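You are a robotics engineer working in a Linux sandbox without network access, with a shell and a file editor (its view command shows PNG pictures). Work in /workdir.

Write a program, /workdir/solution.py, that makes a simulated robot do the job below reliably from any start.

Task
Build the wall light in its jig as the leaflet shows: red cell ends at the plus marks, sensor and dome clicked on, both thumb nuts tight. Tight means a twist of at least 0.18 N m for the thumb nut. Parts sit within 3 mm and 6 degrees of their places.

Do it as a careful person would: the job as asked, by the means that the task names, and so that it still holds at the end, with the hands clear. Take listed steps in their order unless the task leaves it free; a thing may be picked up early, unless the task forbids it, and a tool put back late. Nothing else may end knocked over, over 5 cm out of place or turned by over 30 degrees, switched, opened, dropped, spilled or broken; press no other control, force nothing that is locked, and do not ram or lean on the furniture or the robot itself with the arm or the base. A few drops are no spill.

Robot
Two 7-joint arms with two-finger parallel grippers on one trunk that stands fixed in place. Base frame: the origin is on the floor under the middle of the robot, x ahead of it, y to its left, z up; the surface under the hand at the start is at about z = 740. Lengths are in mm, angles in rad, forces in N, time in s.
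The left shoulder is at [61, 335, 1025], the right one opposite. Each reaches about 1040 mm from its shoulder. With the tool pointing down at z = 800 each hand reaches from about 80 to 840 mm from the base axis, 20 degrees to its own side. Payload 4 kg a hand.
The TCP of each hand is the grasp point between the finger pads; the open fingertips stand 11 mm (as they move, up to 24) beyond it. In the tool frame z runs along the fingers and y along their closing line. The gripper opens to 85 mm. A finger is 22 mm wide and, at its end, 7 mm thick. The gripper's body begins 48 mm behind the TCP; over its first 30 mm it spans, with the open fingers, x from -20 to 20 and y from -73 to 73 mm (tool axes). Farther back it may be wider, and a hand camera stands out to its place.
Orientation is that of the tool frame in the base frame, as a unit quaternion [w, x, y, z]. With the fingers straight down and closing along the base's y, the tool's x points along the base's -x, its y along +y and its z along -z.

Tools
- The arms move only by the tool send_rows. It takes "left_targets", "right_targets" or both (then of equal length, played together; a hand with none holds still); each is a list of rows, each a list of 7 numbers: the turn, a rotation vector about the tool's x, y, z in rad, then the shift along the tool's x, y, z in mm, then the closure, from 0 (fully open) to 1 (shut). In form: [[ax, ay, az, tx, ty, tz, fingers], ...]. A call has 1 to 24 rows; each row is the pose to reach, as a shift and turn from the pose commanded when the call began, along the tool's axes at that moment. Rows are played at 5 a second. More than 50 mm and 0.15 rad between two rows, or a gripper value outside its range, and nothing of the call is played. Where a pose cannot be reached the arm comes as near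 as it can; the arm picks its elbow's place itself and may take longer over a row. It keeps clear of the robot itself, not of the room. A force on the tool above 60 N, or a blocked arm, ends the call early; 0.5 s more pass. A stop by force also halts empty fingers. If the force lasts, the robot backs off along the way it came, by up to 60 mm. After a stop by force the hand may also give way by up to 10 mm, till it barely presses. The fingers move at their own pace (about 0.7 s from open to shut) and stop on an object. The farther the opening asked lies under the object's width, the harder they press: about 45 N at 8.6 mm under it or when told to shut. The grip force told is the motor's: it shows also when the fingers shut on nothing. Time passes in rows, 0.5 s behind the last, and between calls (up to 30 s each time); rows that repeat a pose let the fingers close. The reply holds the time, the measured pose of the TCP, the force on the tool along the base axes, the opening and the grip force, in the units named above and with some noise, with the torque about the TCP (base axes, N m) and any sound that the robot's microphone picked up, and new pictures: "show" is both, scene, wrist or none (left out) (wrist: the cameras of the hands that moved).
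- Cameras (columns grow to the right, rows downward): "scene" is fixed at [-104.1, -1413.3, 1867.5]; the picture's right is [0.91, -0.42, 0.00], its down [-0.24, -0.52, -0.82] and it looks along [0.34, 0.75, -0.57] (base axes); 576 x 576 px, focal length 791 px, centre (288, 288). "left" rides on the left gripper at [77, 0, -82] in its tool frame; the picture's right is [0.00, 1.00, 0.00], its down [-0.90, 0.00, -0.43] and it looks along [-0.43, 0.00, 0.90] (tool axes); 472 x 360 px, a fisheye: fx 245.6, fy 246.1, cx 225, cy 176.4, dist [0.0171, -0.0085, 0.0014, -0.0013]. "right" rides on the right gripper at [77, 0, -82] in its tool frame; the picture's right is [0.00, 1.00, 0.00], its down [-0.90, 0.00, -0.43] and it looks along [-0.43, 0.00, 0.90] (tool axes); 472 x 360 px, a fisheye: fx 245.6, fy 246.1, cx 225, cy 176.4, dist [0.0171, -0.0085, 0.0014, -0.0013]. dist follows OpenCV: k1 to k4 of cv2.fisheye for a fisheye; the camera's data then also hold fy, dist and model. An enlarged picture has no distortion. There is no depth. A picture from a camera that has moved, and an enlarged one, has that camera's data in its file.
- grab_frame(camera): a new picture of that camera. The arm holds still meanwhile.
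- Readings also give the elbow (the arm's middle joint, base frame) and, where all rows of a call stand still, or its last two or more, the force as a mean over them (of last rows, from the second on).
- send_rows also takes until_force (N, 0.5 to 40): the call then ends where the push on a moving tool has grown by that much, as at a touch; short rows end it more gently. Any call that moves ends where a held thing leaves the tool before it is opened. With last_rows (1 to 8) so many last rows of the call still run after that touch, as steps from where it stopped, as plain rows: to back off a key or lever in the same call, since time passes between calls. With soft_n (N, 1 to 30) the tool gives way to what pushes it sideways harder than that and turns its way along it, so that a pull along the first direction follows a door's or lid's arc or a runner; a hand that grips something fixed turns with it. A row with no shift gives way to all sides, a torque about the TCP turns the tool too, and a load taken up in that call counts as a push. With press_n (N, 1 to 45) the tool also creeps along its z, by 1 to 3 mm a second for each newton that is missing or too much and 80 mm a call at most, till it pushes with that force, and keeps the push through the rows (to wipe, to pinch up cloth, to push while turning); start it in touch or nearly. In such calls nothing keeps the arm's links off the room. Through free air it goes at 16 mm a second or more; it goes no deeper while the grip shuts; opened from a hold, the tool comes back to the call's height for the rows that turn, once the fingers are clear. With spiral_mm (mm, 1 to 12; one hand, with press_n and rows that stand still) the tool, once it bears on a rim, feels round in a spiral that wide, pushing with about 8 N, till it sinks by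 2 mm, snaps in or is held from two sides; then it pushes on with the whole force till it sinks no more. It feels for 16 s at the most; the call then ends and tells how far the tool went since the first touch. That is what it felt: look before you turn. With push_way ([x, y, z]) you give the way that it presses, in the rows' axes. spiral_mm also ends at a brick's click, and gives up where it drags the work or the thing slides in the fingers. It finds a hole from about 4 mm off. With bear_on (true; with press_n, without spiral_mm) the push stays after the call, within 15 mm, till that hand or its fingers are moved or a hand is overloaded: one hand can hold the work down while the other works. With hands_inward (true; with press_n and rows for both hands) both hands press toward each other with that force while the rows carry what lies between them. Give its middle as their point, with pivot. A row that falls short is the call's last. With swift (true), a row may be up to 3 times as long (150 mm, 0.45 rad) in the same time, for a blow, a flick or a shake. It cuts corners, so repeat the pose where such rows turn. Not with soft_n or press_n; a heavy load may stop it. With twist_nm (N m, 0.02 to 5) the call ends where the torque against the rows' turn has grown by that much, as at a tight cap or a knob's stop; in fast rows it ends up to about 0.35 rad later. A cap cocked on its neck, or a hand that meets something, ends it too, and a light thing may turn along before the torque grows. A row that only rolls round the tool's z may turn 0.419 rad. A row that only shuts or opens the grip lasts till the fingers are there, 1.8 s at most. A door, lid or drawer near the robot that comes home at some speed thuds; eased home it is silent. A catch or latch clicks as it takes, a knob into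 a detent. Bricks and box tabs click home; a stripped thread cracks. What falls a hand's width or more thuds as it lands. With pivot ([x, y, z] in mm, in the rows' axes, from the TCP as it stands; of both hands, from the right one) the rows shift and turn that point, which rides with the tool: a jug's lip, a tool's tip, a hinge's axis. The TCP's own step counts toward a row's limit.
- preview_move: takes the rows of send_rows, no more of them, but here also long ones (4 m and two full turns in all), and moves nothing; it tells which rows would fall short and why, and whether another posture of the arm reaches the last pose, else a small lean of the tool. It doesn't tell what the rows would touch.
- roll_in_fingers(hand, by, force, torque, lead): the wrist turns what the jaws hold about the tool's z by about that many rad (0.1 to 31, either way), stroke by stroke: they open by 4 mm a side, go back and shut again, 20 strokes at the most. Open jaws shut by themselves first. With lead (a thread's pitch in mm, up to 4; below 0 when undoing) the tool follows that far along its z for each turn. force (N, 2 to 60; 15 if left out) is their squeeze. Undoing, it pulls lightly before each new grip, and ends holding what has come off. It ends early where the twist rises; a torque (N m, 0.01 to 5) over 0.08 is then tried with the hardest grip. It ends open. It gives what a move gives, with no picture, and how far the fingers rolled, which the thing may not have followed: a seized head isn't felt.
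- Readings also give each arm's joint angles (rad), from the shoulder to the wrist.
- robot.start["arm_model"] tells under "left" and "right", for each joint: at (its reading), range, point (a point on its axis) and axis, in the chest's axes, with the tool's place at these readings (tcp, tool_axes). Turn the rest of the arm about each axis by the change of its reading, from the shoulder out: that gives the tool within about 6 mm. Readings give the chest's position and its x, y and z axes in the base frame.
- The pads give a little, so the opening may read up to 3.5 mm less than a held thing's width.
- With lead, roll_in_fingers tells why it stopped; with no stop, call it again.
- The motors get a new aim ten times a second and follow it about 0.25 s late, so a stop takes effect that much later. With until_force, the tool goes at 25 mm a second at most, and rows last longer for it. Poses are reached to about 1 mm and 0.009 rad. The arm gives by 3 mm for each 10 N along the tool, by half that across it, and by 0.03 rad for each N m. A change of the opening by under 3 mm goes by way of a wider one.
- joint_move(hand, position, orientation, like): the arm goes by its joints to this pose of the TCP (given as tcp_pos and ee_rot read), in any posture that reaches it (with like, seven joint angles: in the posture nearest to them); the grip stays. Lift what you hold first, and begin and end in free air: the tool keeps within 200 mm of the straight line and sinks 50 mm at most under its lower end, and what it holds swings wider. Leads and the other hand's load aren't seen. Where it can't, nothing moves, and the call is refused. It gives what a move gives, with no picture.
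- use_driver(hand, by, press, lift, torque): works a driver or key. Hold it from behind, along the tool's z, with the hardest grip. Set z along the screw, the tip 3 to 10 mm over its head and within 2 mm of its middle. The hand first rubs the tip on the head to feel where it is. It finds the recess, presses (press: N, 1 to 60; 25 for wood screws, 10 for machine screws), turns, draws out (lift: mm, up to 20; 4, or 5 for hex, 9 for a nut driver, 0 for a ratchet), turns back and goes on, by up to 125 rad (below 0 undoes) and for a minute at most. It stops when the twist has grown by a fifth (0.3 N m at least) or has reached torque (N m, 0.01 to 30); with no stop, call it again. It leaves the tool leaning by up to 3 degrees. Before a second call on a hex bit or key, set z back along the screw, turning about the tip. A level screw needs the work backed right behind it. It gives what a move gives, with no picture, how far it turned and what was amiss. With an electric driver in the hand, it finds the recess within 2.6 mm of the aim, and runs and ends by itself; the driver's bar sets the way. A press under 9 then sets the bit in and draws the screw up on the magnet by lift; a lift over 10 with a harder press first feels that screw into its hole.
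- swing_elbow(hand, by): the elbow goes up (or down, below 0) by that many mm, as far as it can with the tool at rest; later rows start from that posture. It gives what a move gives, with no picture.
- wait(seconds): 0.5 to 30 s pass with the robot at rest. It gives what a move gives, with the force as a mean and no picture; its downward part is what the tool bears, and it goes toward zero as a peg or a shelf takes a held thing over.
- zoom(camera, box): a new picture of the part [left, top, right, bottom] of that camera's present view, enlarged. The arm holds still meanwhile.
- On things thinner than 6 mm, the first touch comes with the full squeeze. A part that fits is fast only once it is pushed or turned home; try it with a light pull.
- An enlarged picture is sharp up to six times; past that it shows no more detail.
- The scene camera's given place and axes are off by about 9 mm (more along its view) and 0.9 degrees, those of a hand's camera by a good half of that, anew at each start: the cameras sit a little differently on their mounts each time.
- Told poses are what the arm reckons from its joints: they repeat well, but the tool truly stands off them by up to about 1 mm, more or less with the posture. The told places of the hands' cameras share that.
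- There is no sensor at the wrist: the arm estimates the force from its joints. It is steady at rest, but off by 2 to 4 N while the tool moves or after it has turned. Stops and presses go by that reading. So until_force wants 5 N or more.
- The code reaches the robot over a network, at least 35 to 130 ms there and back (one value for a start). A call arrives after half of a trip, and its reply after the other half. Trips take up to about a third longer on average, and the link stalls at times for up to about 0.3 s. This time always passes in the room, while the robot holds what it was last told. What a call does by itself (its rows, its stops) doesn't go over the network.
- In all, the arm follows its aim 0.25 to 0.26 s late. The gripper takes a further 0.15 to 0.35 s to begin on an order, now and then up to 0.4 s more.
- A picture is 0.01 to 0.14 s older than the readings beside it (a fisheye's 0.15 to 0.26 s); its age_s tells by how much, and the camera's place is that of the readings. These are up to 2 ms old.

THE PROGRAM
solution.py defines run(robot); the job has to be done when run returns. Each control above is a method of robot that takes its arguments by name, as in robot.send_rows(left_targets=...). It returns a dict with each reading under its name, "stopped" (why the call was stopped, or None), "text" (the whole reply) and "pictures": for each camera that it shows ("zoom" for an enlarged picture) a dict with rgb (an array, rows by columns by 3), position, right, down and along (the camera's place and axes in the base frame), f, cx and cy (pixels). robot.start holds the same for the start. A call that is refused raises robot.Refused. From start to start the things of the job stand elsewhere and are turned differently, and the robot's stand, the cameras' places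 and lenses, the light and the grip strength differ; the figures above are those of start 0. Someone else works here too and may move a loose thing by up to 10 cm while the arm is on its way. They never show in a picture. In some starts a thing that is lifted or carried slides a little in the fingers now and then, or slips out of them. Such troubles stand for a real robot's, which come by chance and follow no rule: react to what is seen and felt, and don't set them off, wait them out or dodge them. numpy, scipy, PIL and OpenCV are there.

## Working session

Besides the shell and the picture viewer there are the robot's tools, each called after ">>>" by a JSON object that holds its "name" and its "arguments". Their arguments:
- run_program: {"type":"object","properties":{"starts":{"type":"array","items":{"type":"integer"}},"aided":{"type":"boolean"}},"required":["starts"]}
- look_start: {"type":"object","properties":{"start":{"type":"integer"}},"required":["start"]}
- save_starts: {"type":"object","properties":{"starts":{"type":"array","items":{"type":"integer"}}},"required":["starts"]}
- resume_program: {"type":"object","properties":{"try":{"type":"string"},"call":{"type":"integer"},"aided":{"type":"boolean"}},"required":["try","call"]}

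Start 0 reads:
time: 0.0
left_tcp_pos: [438.4, 138.5, 1076.2]
left_ee_rot: [0.0, 0.0, 1.0, 0.0]
left_contact_force: [0.0, 0.0, 0.0]
left_torque: [0.0, 0.0, 0.0]
left_width: 85.2
left_grip_force: 0.1
left_joint angles: [0.103, 0.314, -0.51, 1.428, 0.154, 1.44, 2.529]
left_elbow: [186.9, 323.1, 1426.1]
right_tcp_pos: [442.8, -315.4, 1042.6]
right_ee_rot: [0.001, 0.0, 1.0, 0.0]
right_contact_force: [0.0, 0.0, 0.0]
right_torque: [0.0, 0.0, 0.0]
right_width: 85.2
right_grip_force: 0.1
right_joint angles: [-0.871, 0.668, -1.587, 1.628, 0.668, 1.536, 2.393]
right_elbow: [216.1, -533.2, 1359.0]
chest position: [-0.0, -0.0, 1024.9]
chest axes: [[1.0, 0.0004, 0.0], [-0.0004, 1.0, 0.0], [0.0, 0.0, 1.0]]
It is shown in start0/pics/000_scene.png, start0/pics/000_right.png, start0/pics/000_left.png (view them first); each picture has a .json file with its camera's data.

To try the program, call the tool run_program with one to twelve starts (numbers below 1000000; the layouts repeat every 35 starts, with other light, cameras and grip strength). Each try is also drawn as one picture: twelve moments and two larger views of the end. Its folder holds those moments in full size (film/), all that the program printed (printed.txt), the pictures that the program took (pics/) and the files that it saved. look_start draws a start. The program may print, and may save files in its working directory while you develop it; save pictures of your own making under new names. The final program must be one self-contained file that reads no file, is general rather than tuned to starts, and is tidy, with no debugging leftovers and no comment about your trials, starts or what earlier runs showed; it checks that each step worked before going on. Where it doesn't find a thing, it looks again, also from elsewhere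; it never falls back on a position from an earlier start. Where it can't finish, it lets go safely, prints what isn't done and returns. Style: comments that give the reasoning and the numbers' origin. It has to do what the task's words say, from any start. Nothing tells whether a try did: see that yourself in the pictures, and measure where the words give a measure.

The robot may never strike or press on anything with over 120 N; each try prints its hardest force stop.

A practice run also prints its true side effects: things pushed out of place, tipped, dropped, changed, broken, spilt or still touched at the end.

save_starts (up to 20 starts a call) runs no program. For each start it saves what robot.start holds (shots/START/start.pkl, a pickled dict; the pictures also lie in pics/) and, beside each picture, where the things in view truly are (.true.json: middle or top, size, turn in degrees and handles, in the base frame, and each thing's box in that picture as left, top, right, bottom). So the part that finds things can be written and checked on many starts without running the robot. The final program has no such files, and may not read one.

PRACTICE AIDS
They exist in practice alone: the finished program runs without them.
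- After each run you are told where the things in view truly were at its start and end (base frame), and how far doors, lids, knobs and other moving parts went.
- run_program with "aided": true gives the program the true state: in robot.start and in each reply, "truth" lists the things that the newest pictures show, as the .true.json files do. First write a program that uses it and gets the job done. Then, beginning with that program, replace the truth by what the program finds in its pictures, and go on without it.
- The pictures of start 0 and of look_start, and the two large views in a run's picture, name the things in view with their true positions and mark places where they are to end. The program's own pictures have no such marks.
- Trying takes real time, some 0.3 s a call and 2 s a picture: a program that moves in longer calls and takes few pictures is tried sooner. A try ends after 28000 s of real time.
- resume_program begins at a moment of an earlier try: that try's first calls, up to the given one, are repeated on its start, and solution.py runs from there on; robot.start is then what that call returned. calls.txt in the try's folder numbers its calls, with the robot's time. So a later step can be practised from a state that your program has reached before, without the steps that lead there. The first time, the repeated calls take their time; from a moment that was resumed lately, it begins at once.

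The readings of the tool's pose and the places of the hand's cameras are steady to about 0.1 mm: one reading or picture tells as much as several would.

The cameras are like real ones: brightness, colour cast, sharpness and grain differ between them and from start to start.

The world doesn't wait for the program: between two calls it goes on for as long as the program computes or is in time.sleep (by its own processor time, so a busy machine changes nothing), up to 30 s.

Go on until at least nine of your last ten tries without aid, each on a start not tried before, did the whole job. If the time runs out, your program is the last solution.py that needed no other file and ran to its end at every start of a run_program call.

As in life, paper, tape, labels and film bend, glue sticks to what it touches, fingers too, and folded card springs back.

```bash
cd /workdir; ls -laR . | head -50; cat start0/pics/*.json; nproc; free -g
```

```text
.:
total 16
drwxr-xr-x  4 agent agent 4096 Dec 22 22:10 .
drwxr-xr-x 22 root  root  4096 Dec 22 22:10 ..
drwxr-xr-x  2 agent agent 4096 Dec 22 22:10 pics
drwxr-xr-x  3 agent agent 4096 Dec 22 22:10 start0

./pics:
total 8
drwxr-xr-x 2 agent agent 4096 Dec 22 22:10 .
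drwxr-xr-x 4 agent agent 4096 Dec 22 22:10 ..

./start0:
total 12
drwxr-xr-x 3 agent agent 4096 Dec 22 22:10 .
drwxr-xr-x 4 agent agent 4096 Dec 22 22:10 ..
drwxr-xr-x 2 agent agent 4096 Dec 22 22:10 pics

./start0/pics:
total 1004
drwxr-xr-x 2 agent agent   4096 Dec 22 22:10 .
drwxr-xr-x 3 agent agent   4096 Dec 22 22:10 ..
-rw-r--r-- 1 agent agent    268 Jan  1  1970 000_left.json
-rw-r--r-- 1 agent agent 283537 Jan  1  1970 000_left.png
-rw-r--r-- 1 agent agent    271 Jan  1  1970 000_right.json
-rw-r--r-- 1 agent agent 260628 Jan  1  1970 000_right.png
-rw-r--r-- 1 agent agent    197 Jan  1  1970 000_scene.json
-rw-r--r-- 1 agent agent 458676 Jan  1  1970 000_scene.png
{"position": [361.6, 138.7, 1158.8], "right": [-0.0015, 1.0, 0.0004], "down": [0.9034, 0.0012, 0.429], "along": [0.429, 0.0009, -0.9034], "f": 245.6, "cx": 225.0, "cy": 176.4, "fy": 246.1, "dist": [0.0171, -0.0085, 0.0014, -0.0013], "model": "fisheye", "age_s": 0.184}{"position": [366.9, -314.5, 1123.3], "right": [-0.001, 1.0, -0.0004], "down": [0.9028, 0.0011, 0.4301], "along": [0.4301, 0.0001, -0.9028], "f": 245.6, "cx": 225.0, "cy": 176.4, "fy": 246.1, "dist": [0.0171, -0.0085, 0.0014, -0.0013], "model": "fisheye", "age_s": 0.178}{"position": [-104.1, -1413.3, 1867.5], "right": [0.9096, -0.4155, 0.0], "down": [-0.238, -0.521, -0.8197], "along": [0.3406, 0.7456, -0.5728], "f": 791.3, "cx": 288.0, "cy": 288.0, "age_s": 0.083}2
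               total        used        free      shared  buff/cache   available
Mem:               3           0           3           0           0           3
Swap:              0           0           0
```

View /workdir/start0/pics/000_scene.png

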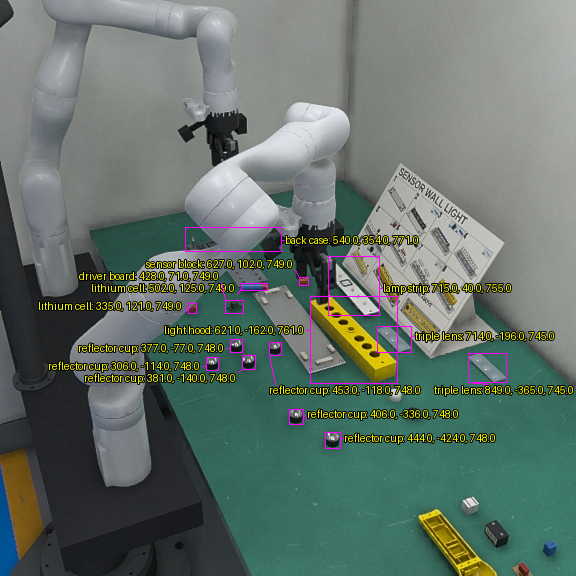

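View /workdir/start0/pics/000_right.png

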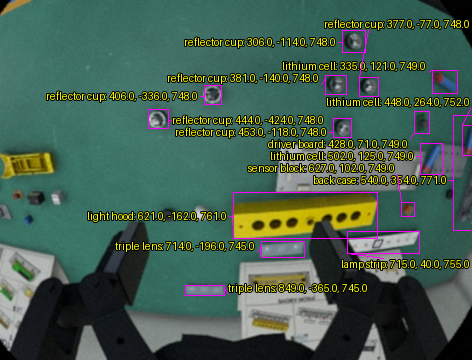

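View /workdir/start0/pics/000_left.png

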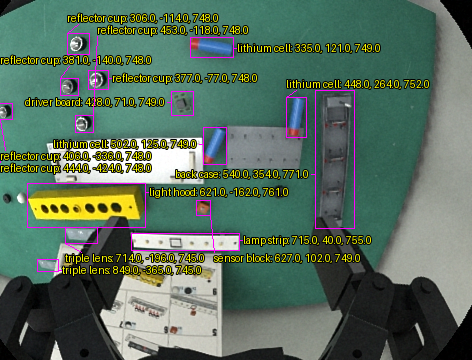

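>>> {"name": "save_starts", "arguments": {"starts": [0,1,2,3,4,5,6,7,8,9,10,11,12,13,14,15,16,17,18,19]}}

```text
shots/0: start.pkl, pics/000_scene.true.json, pics/000_right.true.json, pics/000_left.true.json
shots/1: start.pkl, pics/000_scene.true.json, pics/000_right.true.json, pics/000_left.true.json
shots/2: start.pkl, pics/000_scene.true.json, pics/000_right.true.json, pics/000_left.true.json
shots/3: start.pkl, pics/000_scene.true.json, pics/000_right.true.json, pics/000_left.true.json
shots/4: start.pkl, pics/000_scene.true.json, pics/000_right.true.json, pics/000_left.true.json
shots/5: start.pkl, pics/000_scene.true.json, pics/000_right.true.json, pics/000_left.true.json
shots/6: start.pkl, pics/000_scene.true.json, pics/000_right.true.json, pics/000_left.true.json
shots/7: start.pkl, pics/000_scene.true.json, pics/000_right.true.json, pics/000_left.true.json
shots/8: start.pkl, pics/000_scene.true.json, pics/000_right.true.json, pics/000_left.true.json
shots/9: start.pkl, pics/000_scene.true.json, pics/000_right.true.json, pics/000_left.true.json
shots/10: start.pkl, pics/000_scene.true.json, pics/000_right.true.json, pics/000_left.true.json
shots/11: start.pkl, pics/000_scene.true.json, pics/000_right.true.json, pics/000_left.true.json
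shots/12: start.pkl, pics/000_scene.true.json, pics/000_right.true.json, pics/000_left.true.json
shots/13: start.pkl, pics/000_scene.true.json, pics/000_right.true.json, pics/000_left.true.json
shots/14: start.pkl, pics/000_scene.true.json, pics/000_right.true.json, pics/000_left.true.json
shots/15: start.pkl, pics/000_scene.true.json, pics/000_right.true.json, pics/000_left.true.json
shots/16: start.pkl, pics/000_scene.true.json, pics/000_right.true.json, pics/000_left.true.json
shots/17: start.pkl, pics/000_scene.true.json, pics/000_right.true.json, pics/000_left.true.json
shots/18: start.pkl, pics/000_scene.true.json, pics/000_right.true.json, pics/000_left.true.json
shots/19: start.pkl, pics/000_scene.true.json, pics/000_right.true.json, pics/000_left.true.json
```

>>> {"name": "look_start", "arguments": {"start": 1}}

```text
time: 0.0
left_tcp_pos: [468.6, 275.3, 1020.2]
left_ee_rot: [0.0, 0.0, 1.0, 0.0]
left_contact_force: [0.0, 0.0, 0.0]
left_torque: [0.0, 0.0, 0.0]
left_width: 85.2
left_grip_force: 0.0
left_joint angles: [-0.63, 0.525, -1.192, 1.593, 0.497, 1.363, 2.522]
left_elbow: [221.1, 459.1, 1391.9]
right_tcp_pos: [438.7, -137.9, 1088.3]
right_ee_rot: [0.0, 0.0, 1.0, 0.0]
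right_contact_force: [0.0, 0.0, 0.0]
right_torque: [0.0, 0.0, 0.0]
right_width: 85.2
right_grip_force: 0.2
right_joint angles: [0.051, 0.325, -0.597, 1.389, 0.182, 1.482, 2.503]
right_elbow: [191.1, -329.9, 1425.2]
chest position: [-0.2, -0.1, 1024.7]
chest axes: [[1.0, 0.0, 0.0], [0.0, 1.0, 0.0], [0.0, 0.0, 1.0]]
pictures: runs/002_start1/pics/000_scene.png, runs/002_start1/pics/000_right.png, runs/002_start1/pics/000_left.png
```

```bash
cd /workdir; ls -R shots/0; cat shots/0/pics/000_scene.true.json; echo; cat shots/0/pics/000_left.true.json; python3 -c "
import pickle
d=pickle.load(open('shots/0/start.pkl','rb'))
for k,v in d.items():
    if k!='pictures': print(k, repr(v))
print({k:{a:(b if a!='rgb' else b.shape) for a,b in v.items()} for k,v in d['pictures'].items()})
"; python3 --version; pip list 2>/dev/null
```

```text
shots/0:
pics
start.pkl

shots/0/pics:
000_left.json
000_left.png
000_left.true.json
000_right.json
000_right.png
000_right.true.json
000_scene.json
000_scene.png
000_scene.true.json
{"time_s": 0.0, "things": [{"name": "back case", "centre": [540.0, 354.0, 771.0], "size": [280.0, 54.0, 62.0], "yaw": -172.0, "tilt": 0, "foot_top_z": [740.0, 801.0], "box": [185, 227, 281, 251]}, {"name": "light hood", "centre": [621.0, -162.0, 761.0], "size": [280.0, 54.0, 41.0], "yaw": 94.0, "tilt": 0, "foot_top_z": [740.0, 781.0], "box": [310, 296, 397, 383]}, {"name": "lamp strip", "centre": [715.0, 40.0, 755.0], "size": [269.0, 40.0, 6.0], "yaw": -90.0, "tilt": 0, "foot_top_z": [752.0, 758.0], "box": [328, 256, 379, 315]}, {"name": "lithium cell", "centre": [448.0, 264.0, 752.0], "size": [65.0, 18.0, 18.0], "yaw": -6.0, "tilt": 5, "foot_top_z": [740.0, 763.0]}, {"name": "lithium cell", "centre": [335.0, 121.0, 749.0], "size": [65.0, 18.0, 18.0], "yaw": -101.0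, "tilt": 0, "foot_top_z": [740.0, 758.0], "box": [188, 303, 196, 313]}, {"name": "lithium cell", "centre": [502.0, 125.0, 749.0], "size": [65.0, 18.0, 18.0], "yaw": -23.0, "tilt": 56, "foot_top_z": [736.0, 762.0], "box": [241, 283, 267, 290]}, {"name": "driver board", "centre": [428.0, 71.0, 749.0], "size": [26.0, 36.0, 18.0], "yaw": -73.0, "tilt": 0, "foot_top_z": [740.0, 758.0], "box": [225, 300, 243, 313]}, {"name": "reflector cup", "centre": [381.0, -140.0, 748.0], "size": [27.0, 27.0, 16.0], "yaw": -136.0, "tilt": 0, "foot_top_z": [740.0, 756.0], "box": [242, 355, 255, 369]}, {"name": "reflector cup", "centre": [406.0, -336.0, 748.0], "size": [27.0, 27.0, 16.0], "yaw": -172.0, "tilt": 0, "foot_top_z": [740.0, 756.0], "box": [289, 409, 303, 424]}, {"name": "reflector cup", "centre": [444.0, -424.0, 748.0], "size": [27.0, 27.0, 16.0], "yaw": 35.0, "tilt": 0, "foot_top_z": [740.0, 756.0], "box": [325, 432, 340, 448]}, {"name": "reflector cup", "centre": [377.0, -77.0, 748.0], "size": [27.0, 27.0, 16.0], "yaw": -151.0, "tilt": 0, "foot_top_z": [740.0, 756.0], "box": [230, 339, 242, 352]}, {"name": "reflector cup", "centre": [453.0, -118.0, 748.0], "size": [27.0, 27.0, 16.0], "yaw": -147.0, "tilt": 0, "foot_top_z": [740.0, 756.0], "box": [269, 342, 281, 355]}, {"name": "reflector cup", "centre": [306.0, -114.0, 748.0], "size": [27.0, 27.0, 16.0], "yaw": -46.0, "tilt": 0, "foot_top_z": [740.0, 756.0], "box": [206, 357, 218, 370]}, {"name": "triple lens", "centre": [714.0, -196.0, 745.0], "size": [92.0, 33.0, 11.0], "yaw": -86.0, "tilt": 0, "foot_top_z": [740.0, 751.0], "box": [377, 326, 411, 352]}, {"name": "triple lens", "centre": [849.0, -365.0, 745.0], "size": [92.0, 33.0, 11.0], "yaw": 91.0, "tilt": 0, "foot_top_z": [740.0, 751.0], "box": [468, 353, 506, 382]}, {"name":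 "sensor block", "centre": [627.0, 102.0, 749.0], "size": [20.0, 20.0, 18.0], "yaw": -118.0, "tilt": 0, "foot_top_z": [740.0, 758.0], "box": [299, 277, 308, 285]}]}
{"time_s": 0.0, "things": [{"name": "back case", "centre": [540.0, 354.0, 771.0], "size": [280.0, 54.0, 62.0], "yaw": -172.0, "tilt": 0, "foot_top_z": [740.0, 801.0], "box": [315, 90, 354, 228]}, {"name": "light hood", "centre": [621.0, -162.0, 761.0], "size": [280.0, 54.0, 41.0], "yaw": 94.0, "tilt": 0, "foot_top_z": [740.0, 781.0], "box": [27, 183, 145, 227]}, {"name": "lamp strip", "centre": [715.0, 40.0, 755.0], "size": [269.0, 40.0, 6.0], "yaw": -90.0, "tilt": 0, "foot_top_z": [752.0, 758.0], "box": [131, 233, 239, 250]}, {"name": "lithium cell", "centre": [448.0, 264.0, 752.0], "size": [65.0, 18.0, 18.0], "yaw": -6.0, "tilt": 5, "foot_top_z": [740.0, 763.0], "box": [286, 97, 306, 137]}, {"name": "lithium cell", "centre": [335.0, 121.0, 749.0], "size": [65.0, 18.0, 18.0], "yaw": -101.0, "tilt": 0, "foot_top_z": [740.0, 758.0], "box": [190, 37, 233, 57]}, {"name": "lithium cell", "centre": [502.0, 125.0, 749.0], "size": [65.0, 18.0, 18.0], "yaw": -23.0, "tilt": 56, "foot_top_z": [736.0, 762.0], "box": [203, 127, 226, 164]}, {"name": "driver board", "centre": [428.0, 71.0, 749.0], "size": [26.0, 36.0, 18.0], "yaw": -73.0, "tilt": 0, "foot_top_z": [740.0, 758.0], "box": [171, 91, 193, 115]}, {"name": "reflector cup", "centre": [381.0, -140.0, 748.0], "size": [27.0, 27.0, 16.0], "yaw": -136.0, "tilt": 0, "foot_top_z": [740.0, 756.0], "box": [60, 78, 78, 95]}, {"name": "reflector cup", "centre": [406.0, -336.0, 748.0], "size": [27.0, 27.0, 16.0], "yaw": -172.0, "tilt": 0, "foot_top_z": [740.0, 756.0], "box": [-2, 103, 12, 119]}, {"name": "reflector cup", "centre": [444.0, -424.0, 748.0], "size": [27.0, 27.0,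 16.0], "yaw": 35.0, "tilt": 0, "foot_top_z": [740.0, 756.0], "box": [-18, 124, -6, 138]}, {"name": "reflector cup", "centre": [377.0, -77.0, 748.0], "size": [27.0, 27.0, 16.0], "yaw": -151.0, "tilt": 0, "foot_top_z": [740.0, 756.0], "box": [88, 70, 108, 89]}, {"name": "reflector cup", "centre": [453.0, -118.0, 748.0], "size": [27.0, 27.0, 16.0], "yaw": -147.0, "tilt": 0, "foot_top_z": [740.0, 756.0], "box": [75, 115, 93, 132]}, {"name": "reflector cup", "centre": [306.0, -114.0, 748.0], "size": [27.0, 27.0, 16.0], "yaw": -46.0, "tilt": 0, "foot_top_z": [740.0, 756.0], "box": [67, 33, 89, 54]}, {"name": "triple lens", "centre": [714.0, -196.0, 745.0], "size": [92.0, 33.0, 11.0], "yaw": -86.0, "tilt": 0, "foot_top_z": [740.0, 751.0], "box": [65, 227, 97, 243]}, {"name": "triple lens", "centre": [849.0, -365.0, 745.0], "size": [92.0, 33.0, 11.0], "yaw": 91.0, "tilt": 0, "foot_top_z": [740.0, 751.0], "box": [37, 259, 58, 271]}, {"name": "sensor block", "centre": [627.0, 102.0, 749.0], "size": [20.0, 20.0, 18.0], "yaw": -118.0, "tilt": 0, "foot_top_z": [740.0, 758.0], "box": [196, 200, 210, 215]}]}stopped None
text 'time: 0.0\nleft_tcp_pos: [438.4, 138.5, 1076.2]\nleft_ee_rot: [0.0, 0.0, 1.0, 0.0]\nleft_contact_force: [0.0, 0.0, 0.0]\nleft_torque: [0.0, 0.0, 0.0]\nleft_width: 85.2\nleft_grip_force: 0.1\nleft_joint angles: [0.103, 0.314, -0.51, 1.428, 0.154, 1.44, 2.529]\nleft_elbow: [186.9, 323.1, 1426.1]\nright_tcp_pos: [442.8, -315.4, 1042.6]\nright_ee_rot: [0.001, 0.0, 1.0, 0.0]\nright_contact_force: [0.0, 0.0, 0.0]\nright_torque: [0.0, 0.0, 0.0]\nright_width: 85.2\nright_grip_force: 0.1\nright_joint angles: [-0.871, 0.668, -1.587, 1.628, 0.668, 1.536, 2.393]\nright_elbow: [216.1, -533.2, 1359.0]\nchest position: [-0.0, -0.0, 1024.9]\nchest axes: [[1.0, 0.0004, 0.0], [-0.0004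, 1.0, 0.0], [0.0, 0.0, 1.0]]'
time 0.0
left_tcp_pos [438.4, 138.5, 1076.2]
left_ee_rot [0.0, 0.0, 1.0, 0.0]
left_contact_force [0.0, 0.0, 0.0]
left_torque [0.0, 0.0, 0.0]
left_width 85.2
left_grip_force 0.1
left_joint angles [0.103, 0.314, -0.51, 1.428, 0.154, 1.44, 2.529]
left_elbow [186.9, 323.1, 1426.1]
right_tcp_pos [442.8, -315.4, 1042.6]
right_ee_rot [0.001, 0.0, 1.0, 0.0]
right_contact_force [0.0, 0.0, 0.0]
right_torque [0.0, 0.0, 0.0]
right_width 85.2
right_grip_force 0.1
right_joint angles [-0.871, 0.668, -1.587, 1.628, 0.668, 1.536, 2.393]
right_elbow [216.1, -533.2, 1359.0]
chest position [-0.0, -0.0, 1024.9]
chest axes [[1.0, 0.0004, 0.0], [-0.0004, 1.0, 0.0], [0.0, 0.0, 1.0]]
arm_model {'left': {'at': [0.1028, 0.31486, -0.51051, 1.42698, 0.15289, 1.43972, 2.52898], 'range': [[-3.05433, 3.05433], [-2.19911, 2.19911], [-3.05433, 3.05433], [0.03491, 2.53073], [-3.05433, 3.05433], [-2.04204, 2.04204], [-3.05433, 3.05433]], 'point': [[60.0, 330.0, -128.4], [60.6, 335.3, 0.0], [126.0, 335.0, 200.0], [187.3, 323.1, 401.0], [352.8, 199.1, 374.7], [438.7, 138.6, 360.8], [438.5, 138.4, 193.4]], 'axis': [[0.0, 0.0, -1.0], [0.1027, 0.9947, 0.0], [0.308, -0.0318, 0.9509], [0.5518, 0.8202, -0.1513], [0.8112, -0.5699, -0.1311], [0.5748, 0.8183, -0.0003], [-0.0004, 0.0, -1.0]], 'slides': [False, False, False, False, False, False, False], 'tcp': [438.5, 138.4, 51.3], 'tool_axes': [[-1.0, -0.0002, 0.0004], [-0.0002, 1.0, 0.0], [-0.0004, 0.0, -1.0]]}, 'right': {'at': [-0.8704, 0.66776, -1.58685, 1.62787, 0.66916, 1.53572, 2.39337], 'range': [[-3.05433, 3.05433], [-2.19911, 2.19911], [-3.05433, 3.05433], [0.03491, 2.53073], [-3.05433, 3.05433], [-2.04204, 2.04204], [-3.05433, 3.05433]], 'point': [[60.0, -330.0, -128.4], [55.9, -333.5, 0.0], [135.0, -437.2, 165.2], [215.6, -533.0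, 334.3], [365.0, -387.5, 331.0], [442.5, -315.4, 327.3], [442.5, -315.4, 159.9]], 'axis': [[0.0, 0.0, 1.0], [0.7646, 0.6445, 0.0], [-0.3991, 0.4735, -0.7852], [-0.5182, 0.59, 0.6192], [-0.7324, -0.68, 0.0349], [-0.6804, 0.7328, -0.001], [-0.0009, 0.0006, 1.0]], 'slides': [False, False, False, False, False, False, False], 'tcp': [442.6, -315.4, 17.8], 'tool_axes': [[-1.0, 0.0, -0.0009], [0.0, 1.0, -0.0006], [0.0009, -0.0006, -1.0]]}}
{'scene': {'position': array([ -104.1, -1413.3,  1867.5]), 'right': array([ 0.9096, -0.4155,  0.    ]), 'down': array([-0.238 , -0.521 , -0.8197]), 'along': array([ 0.3406,  0.7456, -0.5728]), 'f': 791.3, 'cx': 288.0, 'cy': 288.0, 'age_s': 0.083, 'rgb': (576, 576, 3)}, 'right': {'position': array([ 366.9, -314.5, 1123.3]), 'right': array([-1.e-03,  1.e+00, -4.e-04]), 'down': array([0.9028, 0.0011, 0.4301]), 'along': array([ 4.301e-01,  1.000e-04, -9.028e-01]), 'f': 245.6, 'cx': 225.0, 'cy': 176.4, 'fy': 246.1, 'dist': array([ 0.0171, -0.0085,  0.0014, -0.0013]), 'model': 'fisheye', 'age_s': 0.178, 'rgb': (360, 472, 3)}, 'left': {'position': array([ 361.6,  138.7, 1158.8]), 'right': array([-1.5e-03,  1.0e+00,  4.0e-04]), 'down': array([0.9034, 0.0012, 0.429 ]), 'along': array([ 4.290e-01,  9.000e-04, -9.034e-01]), 'f': 245.6, 'cx': 225.0, 'cy': 176.4, 'fy': 246.1, 'dist': array([ 0.0171, -0.0085,  0.0014, -0.0013]), 'model': 'fisheye', 'age_s': 0.184, 'rgb': (360, 472, 3)}}
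Python 3.13.15
```

View /workdir/runs/002_start1/pics/000_scene.png

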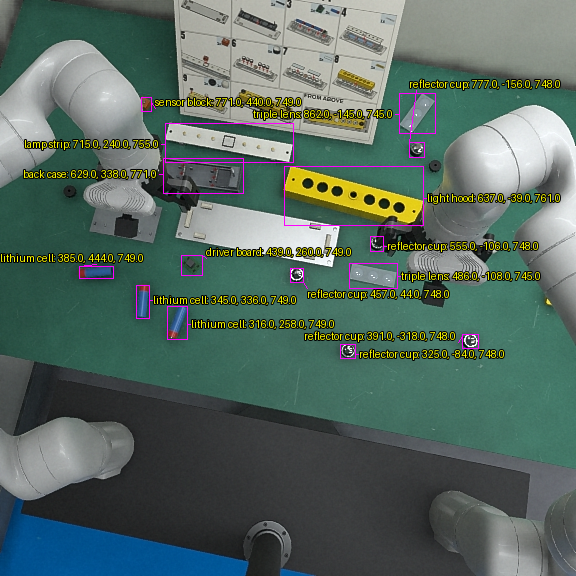

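>>> {"name": "save_starts", "arguments": {"starts": [20,21,22,23,24,25,26,27,28,29,30,31,32,33,34,35,36]}}

```text
shots/20: start.pkl, pics/000_scene.true.json, pics/000_right.true.json, pics/000_left.true.json
shots/21: start.pkl, pics/000_scene.true.json, pics/000_right.true.json, pics/000_left.true.json
shots/22: start.pkl, pics/000_scene.true.json, pics/000_right.true.json, pics/000_left.true.json
shots/23: start.pkl, pics/000_scene.true.json, pics/000_right.true.json, pics/000_left.true.json
shots/24: start.pkl, pics/000_scene.true.json, pics/000_right.true.json, pics/000_left.true.json
shots/25: start.pkl, pics/000_scene.true.json, pics/000_right.true.json, pics/000_left.true.json
shots/26: start.pkl, pics/000_scene.true.json, pics/000_right.true.json, pics/000_left.true.json
shots/27: start.pkl, pics/000_scene.true.json, pics/000_right.true.json, pics/000_left.true.json
shots/28: start.pkl, pics/000_scene.true.json, pics/000_right.true.json, pics/000_left.true.json
shots/29: start.pkl, pics/000_scene.true.json, pics/000_right.true.json, pics/000_left.true.json
shots/30: start.pkl, pics/000_scene.true.json, pics/000_right.true.json, pics/000_left.true.json
shots/31: start.pkl, pics/000_scene.true.json, pics/000_right.true.json, pics/000_left.true.json
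shots/32: start.pkl, pics/000_scene.true.json, pics/000_right.true.json, pics/000_left.true.json
shots/33: start.pkl, pics/000_scene.true.json, pics/000_right.true.json, pics/000_left.true.json
shots/34: start.pkl, pics/000_scene.true.json, pics/000_right.true.json, pics/000_left.true.json
shots/35: start.pkl, pics/000_scene.true.json, pics/000_right.true.json, pics/000_left.true.json
shots/36: start.pkl, pics/000_scene.true.json, pics/000_right.true.json, pics/000_left.true.json
```

```bash
cd /workdir; mkdir -p dev tmp; cat > dev/mont.py <<'EOF'
import sys, cv2, numpy as np
def mont(files, cols, out, scale=1.0, labels=None):
    ims=[cv2.imread(f) if isinstance(f,str) else f for f in files]
    ims=[cv2.resize(i,None,fx=scale,fy=scale,interpolation=cv2.INTER_AREA if scale<1 else cv2.INTER_CUBIC) for i in ims]
    h=max(i.shape[0] for i in ims); w=max(i.shape[1] for i in ims)
    rows=(len(ims)+cols-1)//cols
    M=np.zeros((rows*h,cols*w,3),np.uint8)
    for k,i in enumerate(ims):
        r,c=divmod(k,cols); M[r*h:r*h+i.shape[0],c*w:c*w+i.shape[1]]=i
        lab = labels[k] if labels else (files[k].split('/')[-1][:-4] if isinstance(files[k],str) else '')
        cv2.putText(M,lab,(c*w+3,r*h+14),0,0.45,(0,0,0),3);cv2.putText(M,lab,(c*w+3,r*h+14),0,0.45,(0,255,255),1)
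    cv2.imwrite(out,M)
if __name__=='__main__':
    mont(sys.argv[4:],int(sys.argv[2]),sys.argv[1],float(sys.argv[3]))
EOF
python3 dev/mont.py tmp/m.png 3 1 shots/{0,2,3,4,5,6}/pics/000_scene.png; python3 -c "import cv2,scipy,numpy;print(cv2.__version__,scipy.__version__,numpy.__version__)"; python3 -c "import matplotlib"; python3 -c "import torch"; python3 -c "import sklearn"; which gcc g++
```

```text
4.12.0 1.16.1 2.3.5Traceback (most recent call last):
  File "<string>", line 1, in <module>
    import matplotlib
ModuleNotFoundError: No module named 'matplotlib'
Traceback (most recent call last):
  File "<string>", line 1, in <module>
    import torch
ModuleNotFoundError: No module named 'torch'
Traceback (most recent call last):
  File "<string>", line 1, in <module>
    import sklearn
ModuleNotFoundError: No module named 'sklearn'
which: no gcc in (/usr/local/sbin:/usr/local/bin:/usr/sbin:/usr/bin:/sbin:/bin)
which: no g++ in (/usr/local/sbin:/usr/local/bin:/usr/sbin:/usr/bin:/sbin:/bin)
```

View /workdir/tmp/m.png

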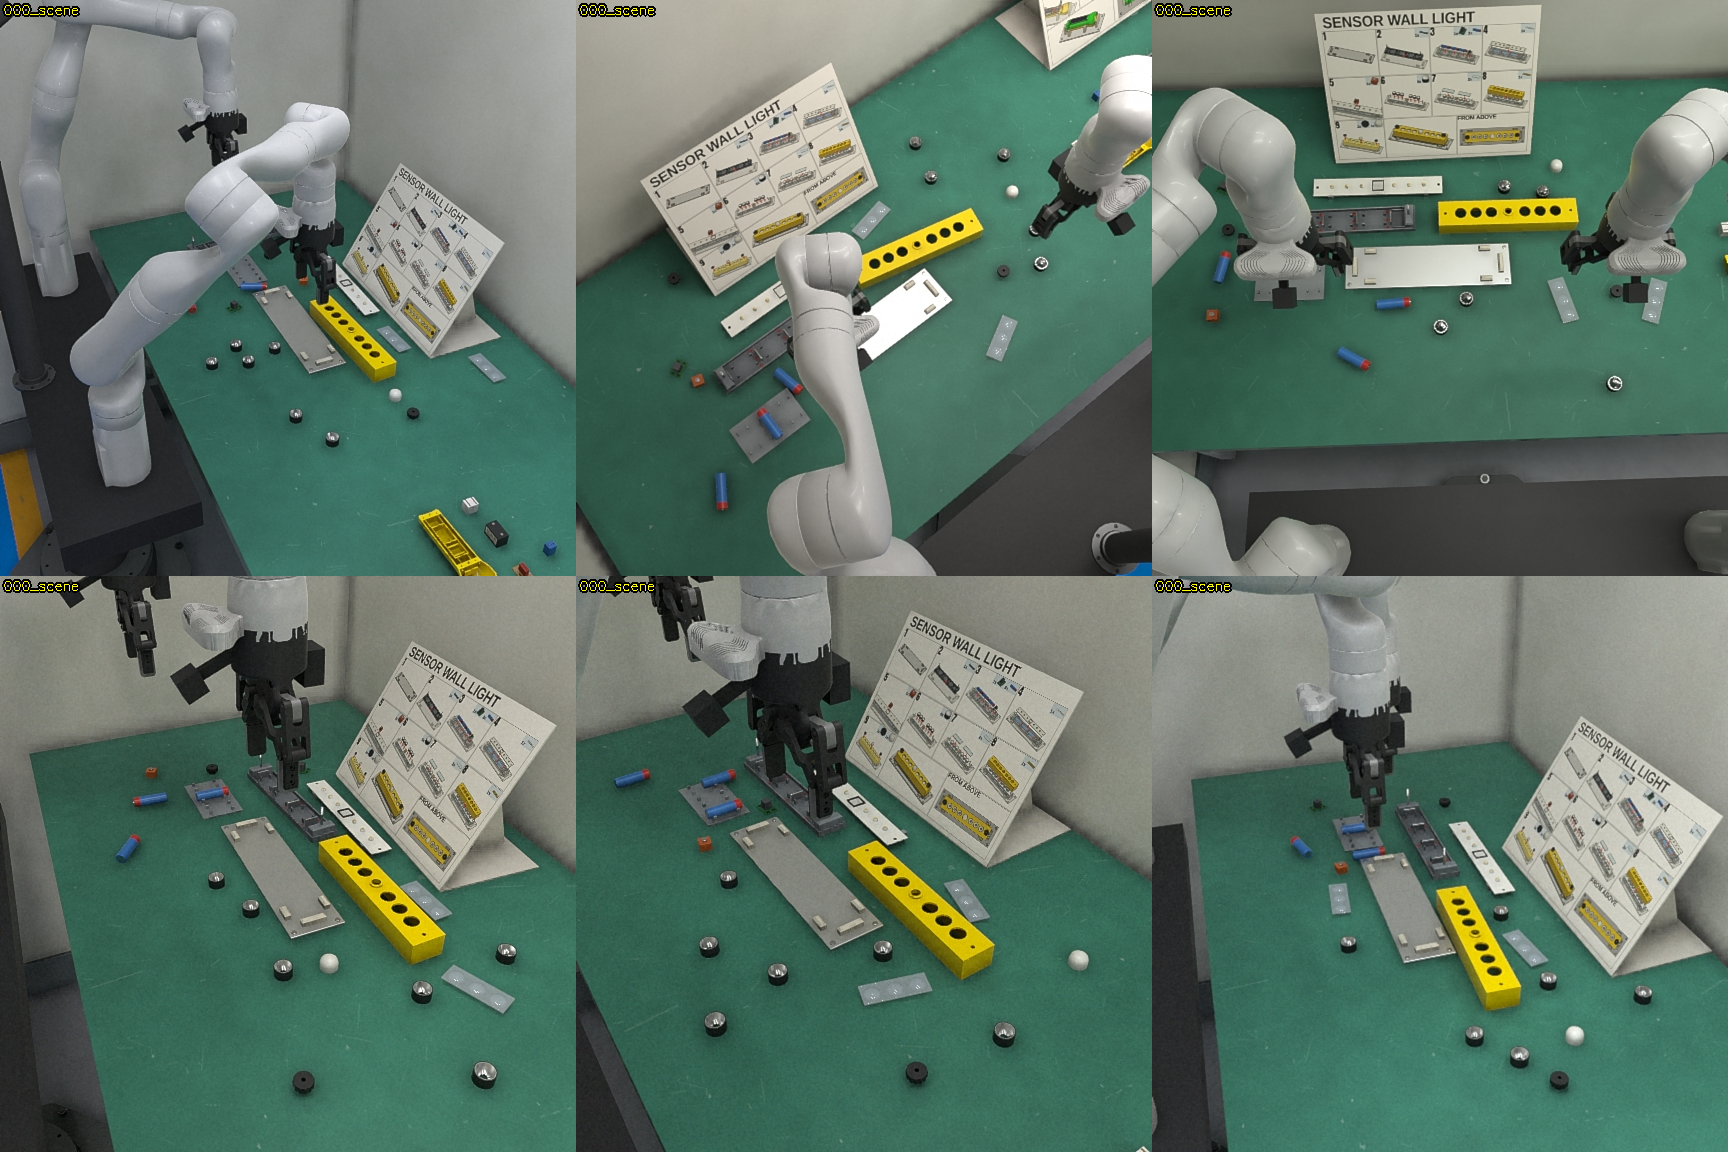

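```bash
cd /workdir; cat > solution.py <<'EOF'
def run(robot):
    print(robot.start.get('truth'))
    for box in ([160,0,400,170],[165,25,285,125],[275,20,395,120],[175,75,285,165],[270,75,390,165],[130,165,300,240],[185,230,370,300],[280,180,430,250]):
        r=robot.zoom(camera='scene',box=box)
        print(r['text'], {k:(v if k!='rgb' else v.shape) for k,v in r['pictures']['zoom'].items()})
        print(r.keys())
EOF
python3 - <<'EOF'
import json,glob
import numpy as np
for s in range(37):
    T={}
    for c in ('scene','left','right'):
        for t in json.load(open(f'/workdir/shots/{s}/pics/000_{c}.true.json'))['things']:
            T[(t['name'],tuple(t['centre']))]=t
    print(s, '; '.join(f"{t['name'].split()[-1][:4]} {t['centre'][0]:.0f},{t['centre'][1]:.0f}"+(f",{t['yaw']:.0f}" if t['name'] in('back case','light hood','lamp strip') else '') for k,t in sorted(T.items())), min(t['foot_top_z'][0] for t in T.values() if t['name']=='light hood'))
EOF
```

```text
0 case 540,354,-172; boar 428,71; stri 715,40,-90; hood 621,-162,94; cell 335,121; cell 448,264; cell 502,125; cup 306,-114; cup 377,-77; cup 381,-140; cup 406,-336; cup 444,-424; cup 453,-118; bloc 627,102; lens 714,-196; lens 849,-365 740.0
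1 case 629,338,-87; boar 439,260; stri 715,240,-90; hood 637,-39,-95; cell 316,258; cell 345,336; cell 385,444; cup 325,-84; cup 391,-318; cup 457,44; cup 555,-106; cup 568,-259; cup 777,-156; bloc 771,440; lens 486,-108; lens 862,-145 740.0
2 case 633,255,-90; boar 710,444; stri 715,190,-90; hood 617,-85,-102; cell 461,507; cell 508,364; cell 554,288; cup 436,-269; cup 501,-314; cup 511,-366; cup 678,-382; cup 732,-220; cup 820,-248; bloc 663,427; lens 365,-99; lens 731,-54 740.0
3 case 688,304,-89; boar 775,564; stri 765,240,-90; hood 683,-25,-90; cell 394,284; cell 504,209; cell 591,550; cup 331,-200; cup 451,119; cup 507,67; cup 618,-155; cup 742,-105; cup 758,-26; bloc 489,558; lens 493,-302; lens 501,-123 740.0
4 case 690,186,-86; boar 770,304; stri 765,90,-90; hood 694,-146,-88; cell 366,147; cell 440,298; cell 558,264; cup 480,-2; cup 502,-232; cup 507,-91; cup 651,-479; cup 655,-342; cup 803,-328; bloc 469,410; lens 725,-366; lens 764,-181 740.0
5 case 637,256,-89; boar 579,244; stri 712,155,-92; hood 633,-125,-90; cell 409,459; cell 508,266; cell 542,364; cup 301,-159; cup 349,-30; cup 405,-128; cup 434,89; cup 546,-169; cup 589,-367; bloc 440,195; lens 519,-235; lens 710,-151 740.0
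6 case 632,238,-90; boar 449,451; stri 715,140,-90; hood 609,-127,88; cell 386,278; cell 508,314; cell 510,214; cup 412,-57; cup 541,-318; cup 587,-374; cup 687,-48; cup 692,-238; cup 817,-311; bloc 447,181; lens 424,79; lens 689,-151 740.0
7 case 623,182,-86; boar 734,295; stri 715,90,-90; hood 624,-220,-100; cell 339,30; cell 343,167; cell 427,248; cup 330,-195; cup 370,93; cup 420,-62; cup 455,-126; cup 532,-328; cup 571,-431; bloc 813,352; lens 715,-163; lens 854,-316 740.0
8 case 687,241,-85; boar 689,504; stri 765,140,-90; hood 675,-80,-95; cell 427,322; cell 558,314; cell 588,234; cup 462,-31; cup 476,79; cup 497,-336; cup 728,-280; cup 749,-151; cup 754,-209; bloc 619,440; lens 503,-188; lens 781,-65 740.0
9 case 811,327,0; boar 775,431; stri 717,127,-90; hood 380,82,-99; cell 299,345; cell 448,316; cell 500,231; cup 346,-151; cup 440,-177; cup 533,-169; cup 647,66; cup 695,-314; cup 806,-274; bloc 577,338; lens 506,-315; lens 645,-168 740.0
10 case 639,122,-89; boar 817,284; stri 715,40,-90; hood 622,-201,-94; cell 298,137; cell 470,310; cell 591,154; cup 371,-23; cup 374,-192; cup 375,-338; cup 427,-253; cup 428,-86; cup 490,-370; bloc 433,49; lens 714,-179; lens 759,-331 740.0
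11 case 634,151,-84; boar 455,422; stri 715,90,-90; hood 629,-203,-95; cell 311,213; cell 388,90; cell 508,312; cup 357,-108; cup 416,-51; cup 453,-223; cup 495,-343; cup 556,-485; cup 604,-410; bloc 322,332; lens 721,-156; lens 758,-351 740.0
12 case 688,268,-92; boar 455,166; stri 765,190,-90; hood 683,-75,-90; cell 386,205; cell 470,433; cell 620,332; cup 417,67; cup 488,-67; cup 503,89; cup 548,-325; cup 599,-212; cup 628,-326; bloc 605,442; lens 769,-15; lens 779,-137 740.0
13 case 675,263,-91; boar 797,426; stri 765,190,-90; hood 685,-37,-92; cell 454,269; cell 504,500; cell 558,316; cup 478,-210; cup 478,-41; cup 516,-292; cup 557,-111; cup 625,-239; cup 719,-214; bloc 621,566; lens 773,-21; lens 796,-226 740.0
14 case 633,325,-93; boar 705,394; stri 715,140,-90; hood 624,-134,-93; cell 378,265; cell 508,314; cell 509,487; cup 413,63; cup 443,-322; cup 537,-215; cup 593,-306; cup 707,-386; cup 766,-346; bloc 705,325; lens 411,-110; lens 620,96 740.0
15 case 678,293,-87; boar 379,329; stri 765,190,-90; hood 684,-85,-91; cell 392,280; cell 558,316; cell 608,446; cup 362,6; cup 396,-91; cup 496,-120; cup 711,-402; cup 759,-32; cup 762,-309; bloc 850,413; lens 448,23; lens 682,-302 740.0
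16 case 646,240,-88; boar 675,499; stri 715,140,-90; hood 633,-125,-90; cell 390,185; cell 459,456; cell 472,212; cup 411,16; cup 461,-176; cup 465,-370; cup 648,-304; cup 705,-231; cup 810,-275; bloc 448,129; lens 640,-430; lens 709,-94 740.0
17 case 633,245,-90; boar 437,245; stri 715,190,-90; hood 630,-56,-91; cell 474,515; cell 508,364; cell 525,266; cup 410,108; cup 416,-8; cup 495,-277; cup 555,-158; cup 745,-311; cup 769,-188; bloc 539,498; lens 396,-194; lens 726,-68 740.0
18 case 861,332,75; boar 569,321; stri 815,40,-90; hood 739,-208,-94; cell 459,275; cell 514,68; cell 739,94; cup 507,-36; cup 511,-86; cup 555,-336; cup 601,-553; cup 745,-388; cup 879,-391; bloc 728,268; lens 456,-151; lens 635,-303 740.0
19 case 694,248,-87; boar 850,473; stri 765,190,-90; hood 696,-74,-89; cell 625,344; cell 664,536; cell 699,455; cup 341,-85; cup 507,-291; cup 558,-122; cup 561,-360; cup 685,-393; cup 886,-189; bloc 486,293; lens 593,-219; lens 802,-170 740.0
20 case 644,221,-88; boar 715,424; stri 715,140,-90; hood 633,-115,-91; cell 508,314; cell 517,221; cell 622,447; cup 356,-192; cup 364,-259; cup 395,-140; cup 429,8; cup 455,-279; cup 587,-443; bloc 387,348; lens 470,-208; lens 847,-250 740.0
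21 case 635,282,-94; boar 753,381; stri 715,190,-90; hood 630,-65,-89; cell 386,375; cell 400,139; cell 550,287; cup 342,55; cup 400,-77; cup 432,-233; cup 471,-140; cup 619,-395; cup 693,-281; bloc 336,295; lens 711,-14; lens 803,-164 740.0
22 case 639,186,-90; boar 671,449; stri 715,140,-90; hood 609,-136,89; cell 283,228; cell 508,314; cell 550,422; cup 364,-48; cup 401,-115; cup 429,21; cup 478,-289; cup 540,-184; cup 736,-349; bloc 583,274; lens 551,-456; lens 690,-154 740.0
23 case 642,282,-92; boar 573,329; stri 715,240,-90; hood 631,-20,-91; cell 330,199; cell 458,384; cell 502,504; cup 316,-117; cup 426,141; cup 462,-217; cup 475,-70; cup 566,-175; cup 665,-213; bloc 362,449; lens 412,-17; lens 818,-161 740.0
24 case 637,133,-86; boar 625,361; stri 715,40,-90; hood 626,-189,-88; cell 350,224; cell 440,32; cell 508,262; cup 393,-404; cup 421,-220; cup 421,-160; cup 439,-54; cup 453,-359; cup 651,-471; bloc 427,277; lens 704,-250; lens 807,-358 740.0
25 case 635,169,-94; boar 403,113; stri 715,90,-90; hood 636,-155,-90; cell 362,234; cell 455,355; cell 508,264; cup 349,-423; cup 373,-156; cup 413,-54; cup 451,-208; cup 467,-52; cup 516,-408; bloc 388,291; lens 533,-329; lens 710,-175 740.0
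26 case 677,307,-82; boar 862,423; stri 765,240,-90; hood 693,-31,-93; cell 558,366; cell 558,414; cell 619,540; cup 347,-75; cup 404,-38; cup 447,19; cup 624,-121; cup 710,-297; cup 787,-109; bloc 700,638; lens 764,-300; lens 784,37 740.0
27 case 633,216,-92; boar 553,502; stri 715,140,-90; hood 635,-134,-90; cell 364,417; cell 508,266; cell 508,314; cup 366,-84; cup 432,-100; cup 455,-184; cup 530,-207; cup 689,-434; cup 745,-88; bloc 710,361; lens 438,88; lens 819,-278 740.0
28 case 677,139,-90; boar 606,408; stri 765,90,-90; hood 684,-170,-91; cell 375,114; cell 389,254; cell 451,339; cup 393,-138; cup 452,-282; cup 506,-107; cup 571,-444; cup 589,-277; cup 737,-352; bloc 742,410; lens 484,1; lens 634,-366 740.0
29 case 700,257,-90; boar 440,512; stri 765,190,-90; hood 678,-96,-90; cell 558,316; cell 558,364; cell 612,434; cup 368,-10; cup 423,61; cup 475,-229; cup 485,-284; cup 492,128; cup 566,-112; bloc 640,309; lens 379,-184; lens 767,-10 740.0
30 case 645,214,-90; boar 670,457; stri 715,140,-90; hood 624,-102,-89; cell 393,304; cell 434,143; cell 457,429; cup 320,-148; cup 373,-313; cup 411,-97; cup 441,-332; cup 469,-219; cup 569,-317; bloc 794,404; lens 435,42; lens 820,-267 740.0
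31 case 695,248,-92; boar 391,408; stri 770,176,-92; hood 676,-61,-93; cell 422,331; cell 504,246; cell 653,387; cup 370,-208; cup 425,31; cup 488,76; cup 594,-132; cup 634,-256; cup 774,-211; bloc 868,349; lens 567,-227; lens 768,-128 740.0
32 case 632,202,-84; boar 454,162; stri 715,140,-90; hood 643,-140,-90; cell 375,140; cell 466,418; cell 472,311; cup 342,-194; cup 416,-217; cup 422,-1; cup 436,71; cup 571,-244; cup 721,-315; bloc 792,303; lens 650,-366; lens 714,-93 740.0
33 case 635,206,-86; boar 351,260; stri 715,140,-90; hood 644,-150,-91; cell 508,266; cell 531,510; cell 590,333; cup 397,-159; cup 402,69; cup 417,-47; cup 421,-361; cup 499,-299; cup 853,-300; bloc 752,313; lens 309,-220; lens 713,-124 740.0
34 case 696,221,-88; boar 831,384; stri 765,140,-90; hood 694,-144,-91; cell 558,314; cell 601,370; cell 604,222; cup 367,-70; cup 453,-319; cup 475,-240; cup 507,-28; cup 586,-360; cup 769,-227; bloc 686,526; lens 588,-183; lens 774,-108 740.0
35 case 540,354,-172; boar 428,71; stri 715,40,-90; hood 621,-162,94; cell 335,121; cell 448,264; cell 502,125; cup 306,-114; cup 377,-77; cup 381,-140; cup 406,-336; cup 444,-424; cup 453,-118; bloc 627,102; lens 714,-196; lens 849,-365 740.0
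36 case 629,338,-87; boar 439,260; stri 715,240,-90; hood 637,-39,-95; cell 316,258; cell 345,336; cell 385,444; cup 325,-84; cup 391,-318; cup 457,44; cup 555,-106; cup 568,-259; cup 777,-156; bloc 771,440; lens 486,-108; lens 862,-145 740.0
```

>>> {"name": "run_program", "arguments": {"starts": [3], "aided": true}}

```text
start 3: the program ran to its end; ended at 1 s after 8 calls; force stops 0; side effects: none; picture: runs/004_start3/film.png
truly, at the start (base frame, mm): back case middle [688.0, 304.0, 771.0], turned -89.0 degrees; light hood middle [683.0, -25.0, 761.0], turned -90.0 degrees; lamp strip middle [765.0, 240.0, 755.0], turned -90.0 degrees; lithium cell middle [591.0, 550.0, 749.0], turned -10.0 degrees; lithium cell middle [394.0, 284.0, 749.0], turned -121.0 degrees; lithium cell middle [504.0, 209.0, 749.0], turned -86.0 degrees; driver board middle [775.0, 564.0, 749.0], turned 156.0 degrees; reflector cup middle [331.0, -200.0, 748.0], turned -149.0 degrees; reflector cup middle [758.0, -26.0, 748.0], turned 31.0 degrees; reflector cup middle [618.0, -155.0, 748.0], turned -30.0 degrees; reflector cup middle [451.0, 119.0, 748.0], turned -64.0 degrees; reflector cup middle [742.0, -105.0, 748.0], turned -19.0 degrees; reflector cup middle [507.0, 67.0, 748.0], turned 46.0 degrees; triple lens middle [501.0, -123.0, 745.0], turned -166.0 degrees; triple lens middle [493.0, -302.0, 745.0], turned -21.0 degrees; sensor block middle [489.0, 558.0, 749.0], turned 92.0 degrees
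truly, at the end (base frame, mm): back case middle [688.0, 304.0, 771.0], turned -89.0 degrees; light hood middle [683.0, -25.0, 761.0], turned -90.0 degrees; lamp strip middle [765.0, 240.0, 755.0], turned -90.0 degrees; lithium cell middle [591.0, 550.0, 749.0], turned -10.0 degrees; lithium cell middle [394.0, 284.0, 749.0], turned -121.0 degrees; lithium cell middle [504.0, 209.0, 749.0], turned -86.0 degrees; driver board middle [775.0, 564.0, 749.0], turned 156.0 degrees; reflector cup middle [331.0, -200.0, 748.0], turned -149.0 degrees; reflector cup middle [758.0, -26.0, 748.0], turned 31.0 degrees; reflector cup middle [618.0, -155.0, 748.0], turned -30.0 degrees; reflector cup middle [451.0, 119.0, 748.0], turned -64.0 degrees; reflector cup middle [742.0, -105.0, 748.0], turned -19.0 degrees; reflector cup middle [507.0, 67.0, 748.0], turned 46.0 degrees; triple lens middle [501.0, -123.0, 745.0], turned -166.0 degrees; triple lens middle [493.0, -302.0, 745.0], turned -21.0 degrees; sensor block middle [489.0, 558.0, 749.0], turned 92.0 degrees
ext', '4.80 times; it has an f, cx and cy of its own', 'truth', 'pictures'])
4.80 times; it has an f, cx and cy of its own {'position': array([ 106.1,  137.7, 1838.2]), 'right': array([-0.0315, -0.9995,  0.    ]), 'down': array([-0.9319,  0.0293, -0.3616]), 'along': array([ 0.3614, -0.0114, -0.9323]), 'f': 2875.4, 'cx': 62.4, 'cy': 1334.4, 'age_s': 0.05, 'rgb': (576, 576, 3)}
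dict_keys(['stopped', 'text', '4.80 times; it has an f, cx and cy of its own', 'truth', 'pictures'])
5.24 times; it has an f, cx and cy of its own {'position': array([ 106.1,  137.7, 1838.2]), 'right': array([-0.0315, -0.9995,  0.    ]), 'down': array([-0.9319,  0.0293, -0.3616]), 'along': array([ 0.3614, -0.0114, -0.9323]), 'f': 3136.8, 'cx': 591.7, 'cy': 1167.7, 'age_s': 0.056, 'rgb': (576, 576, 3)}
dict_keys(['stopped', 'text', '5.24 times; it has an f, cx and cy of its own', 'truth', 'pictures'])
4.80 times; it has an f, cx and cy of its own {'position': array([ 106.1,  137.7, 1838.2]), 'right': array([-0.0315, -0.9995,  0.    ]), 'down': array([-0.9319,  0.0293, -0.3616]), 'along': array([ 0.3614, -0.0114, -0.9323]), 'f': 2875.4, 'cx': 86.4, 'cy': 1094.4, 'age_s': 0.049, 'rgb': (576, 576, 3)}
dict_keys(['stopped', 'text', '4.80 times; it has an f, cx and cy of its own', 'truth', 'pictures'])
3.39 times; it has an f, cx and cy of its own {'position': array([ 106.1,  137.7, 1838.2]), 'right': array([-0.0315, -0.9995,  0.    ]), 'down': array([-0.9319,  0.0293, -0.3616]), 'along': array([ 0.3614, -0.0114, -0.9323]), 'f': 2029.7, 'cx': 535.3, 'cy': 577.7, 'age_s': 0.032, 'rgb': (576, 576, 3)}
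dict_keys(['stopped', 'text', '3.39 times; it has an f, cx and cy of its own', 'truth', 'pictures'])
3.11 times; it has an f, cx and cy of its own {'position': array([ 106.1,  137.7, 1838.2]), 'right': array([-0.0315, -0.9995,  0.    ]), 'down': array([-0.9319,  0.0293, -0.3616]), 'along': array([ 0.3614, -0.0114, -0.9323]), 'f': 1865.1, 'cx': 320.7, 'cy': 359.6, 'age_s': 0.038, 'rgb': (576, 576, 3)}
dict_keys(['stopped', 'text', '3.11 times; it has an f, cx and cy of its own', 'truth', 'pictures'])
3.84 times; it has an f, cx and cy of its own {'position': array([ 106.1,  137.7, 1838.2]), 'right': array([-0.0315, -0.9995,  0.    ]), 'down': array([-0.9319,  0.0293, -0.3616]), 'along': array([ 0.3614, -0.0114, -0.9323]), 'f': 2300.3, 'cx': 30.7, 'cy': 568.3, 'age_s': 0.044, 'rgb': (576, 576, 3)}
dict_keys(['stopped', 'text', '3.84 times; it has an f, cx and cy of its own', 'truth', 'pictures'])
```

```bash
cd /workdir; ls -R runs/004_start3; cat runs/004_start3/calls.txt; python3 dev/mont.py tmp/m.png 3 1 runs/004_start3/pics/*zoom*.png
```

```text
runs/004_start3:
calls.txt
film
film.png
pics
printed.txt
solution.py

runs/004_start3/film:
00_0s.png
01_0s.png
02_0s.png
03_0s.png
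04_0s.png
05_0s.png
06_1s.png
07_1s.png
08_1s.png
09_1s.png
10_1s.png
11_1s.png

runs/004_start3/pics:
000_left.json
000_left.png
000_right.json
000_right.png
000_scene.json
000_scene.png
001_zoom.json
001_zoom.png
002_zoom.json
002_zoom.png
003_zoom.json
003_zoom.png
004_zoom.json
004_zoom.png
005_zoom.json
005_zoom.png
006_zoom.json
006_zoom.png
007_zoom.json
007_zoom.png
008_zoom.json
008_zoom.png
1 0.1 s zoom
2 0.2 s zoom
3 0.4 s zoom
4 0.5 s zoom
5 0.7 s zoom
6 0.8 s zoom
7 1.0 s zoom
8 1.1 s zoom
```

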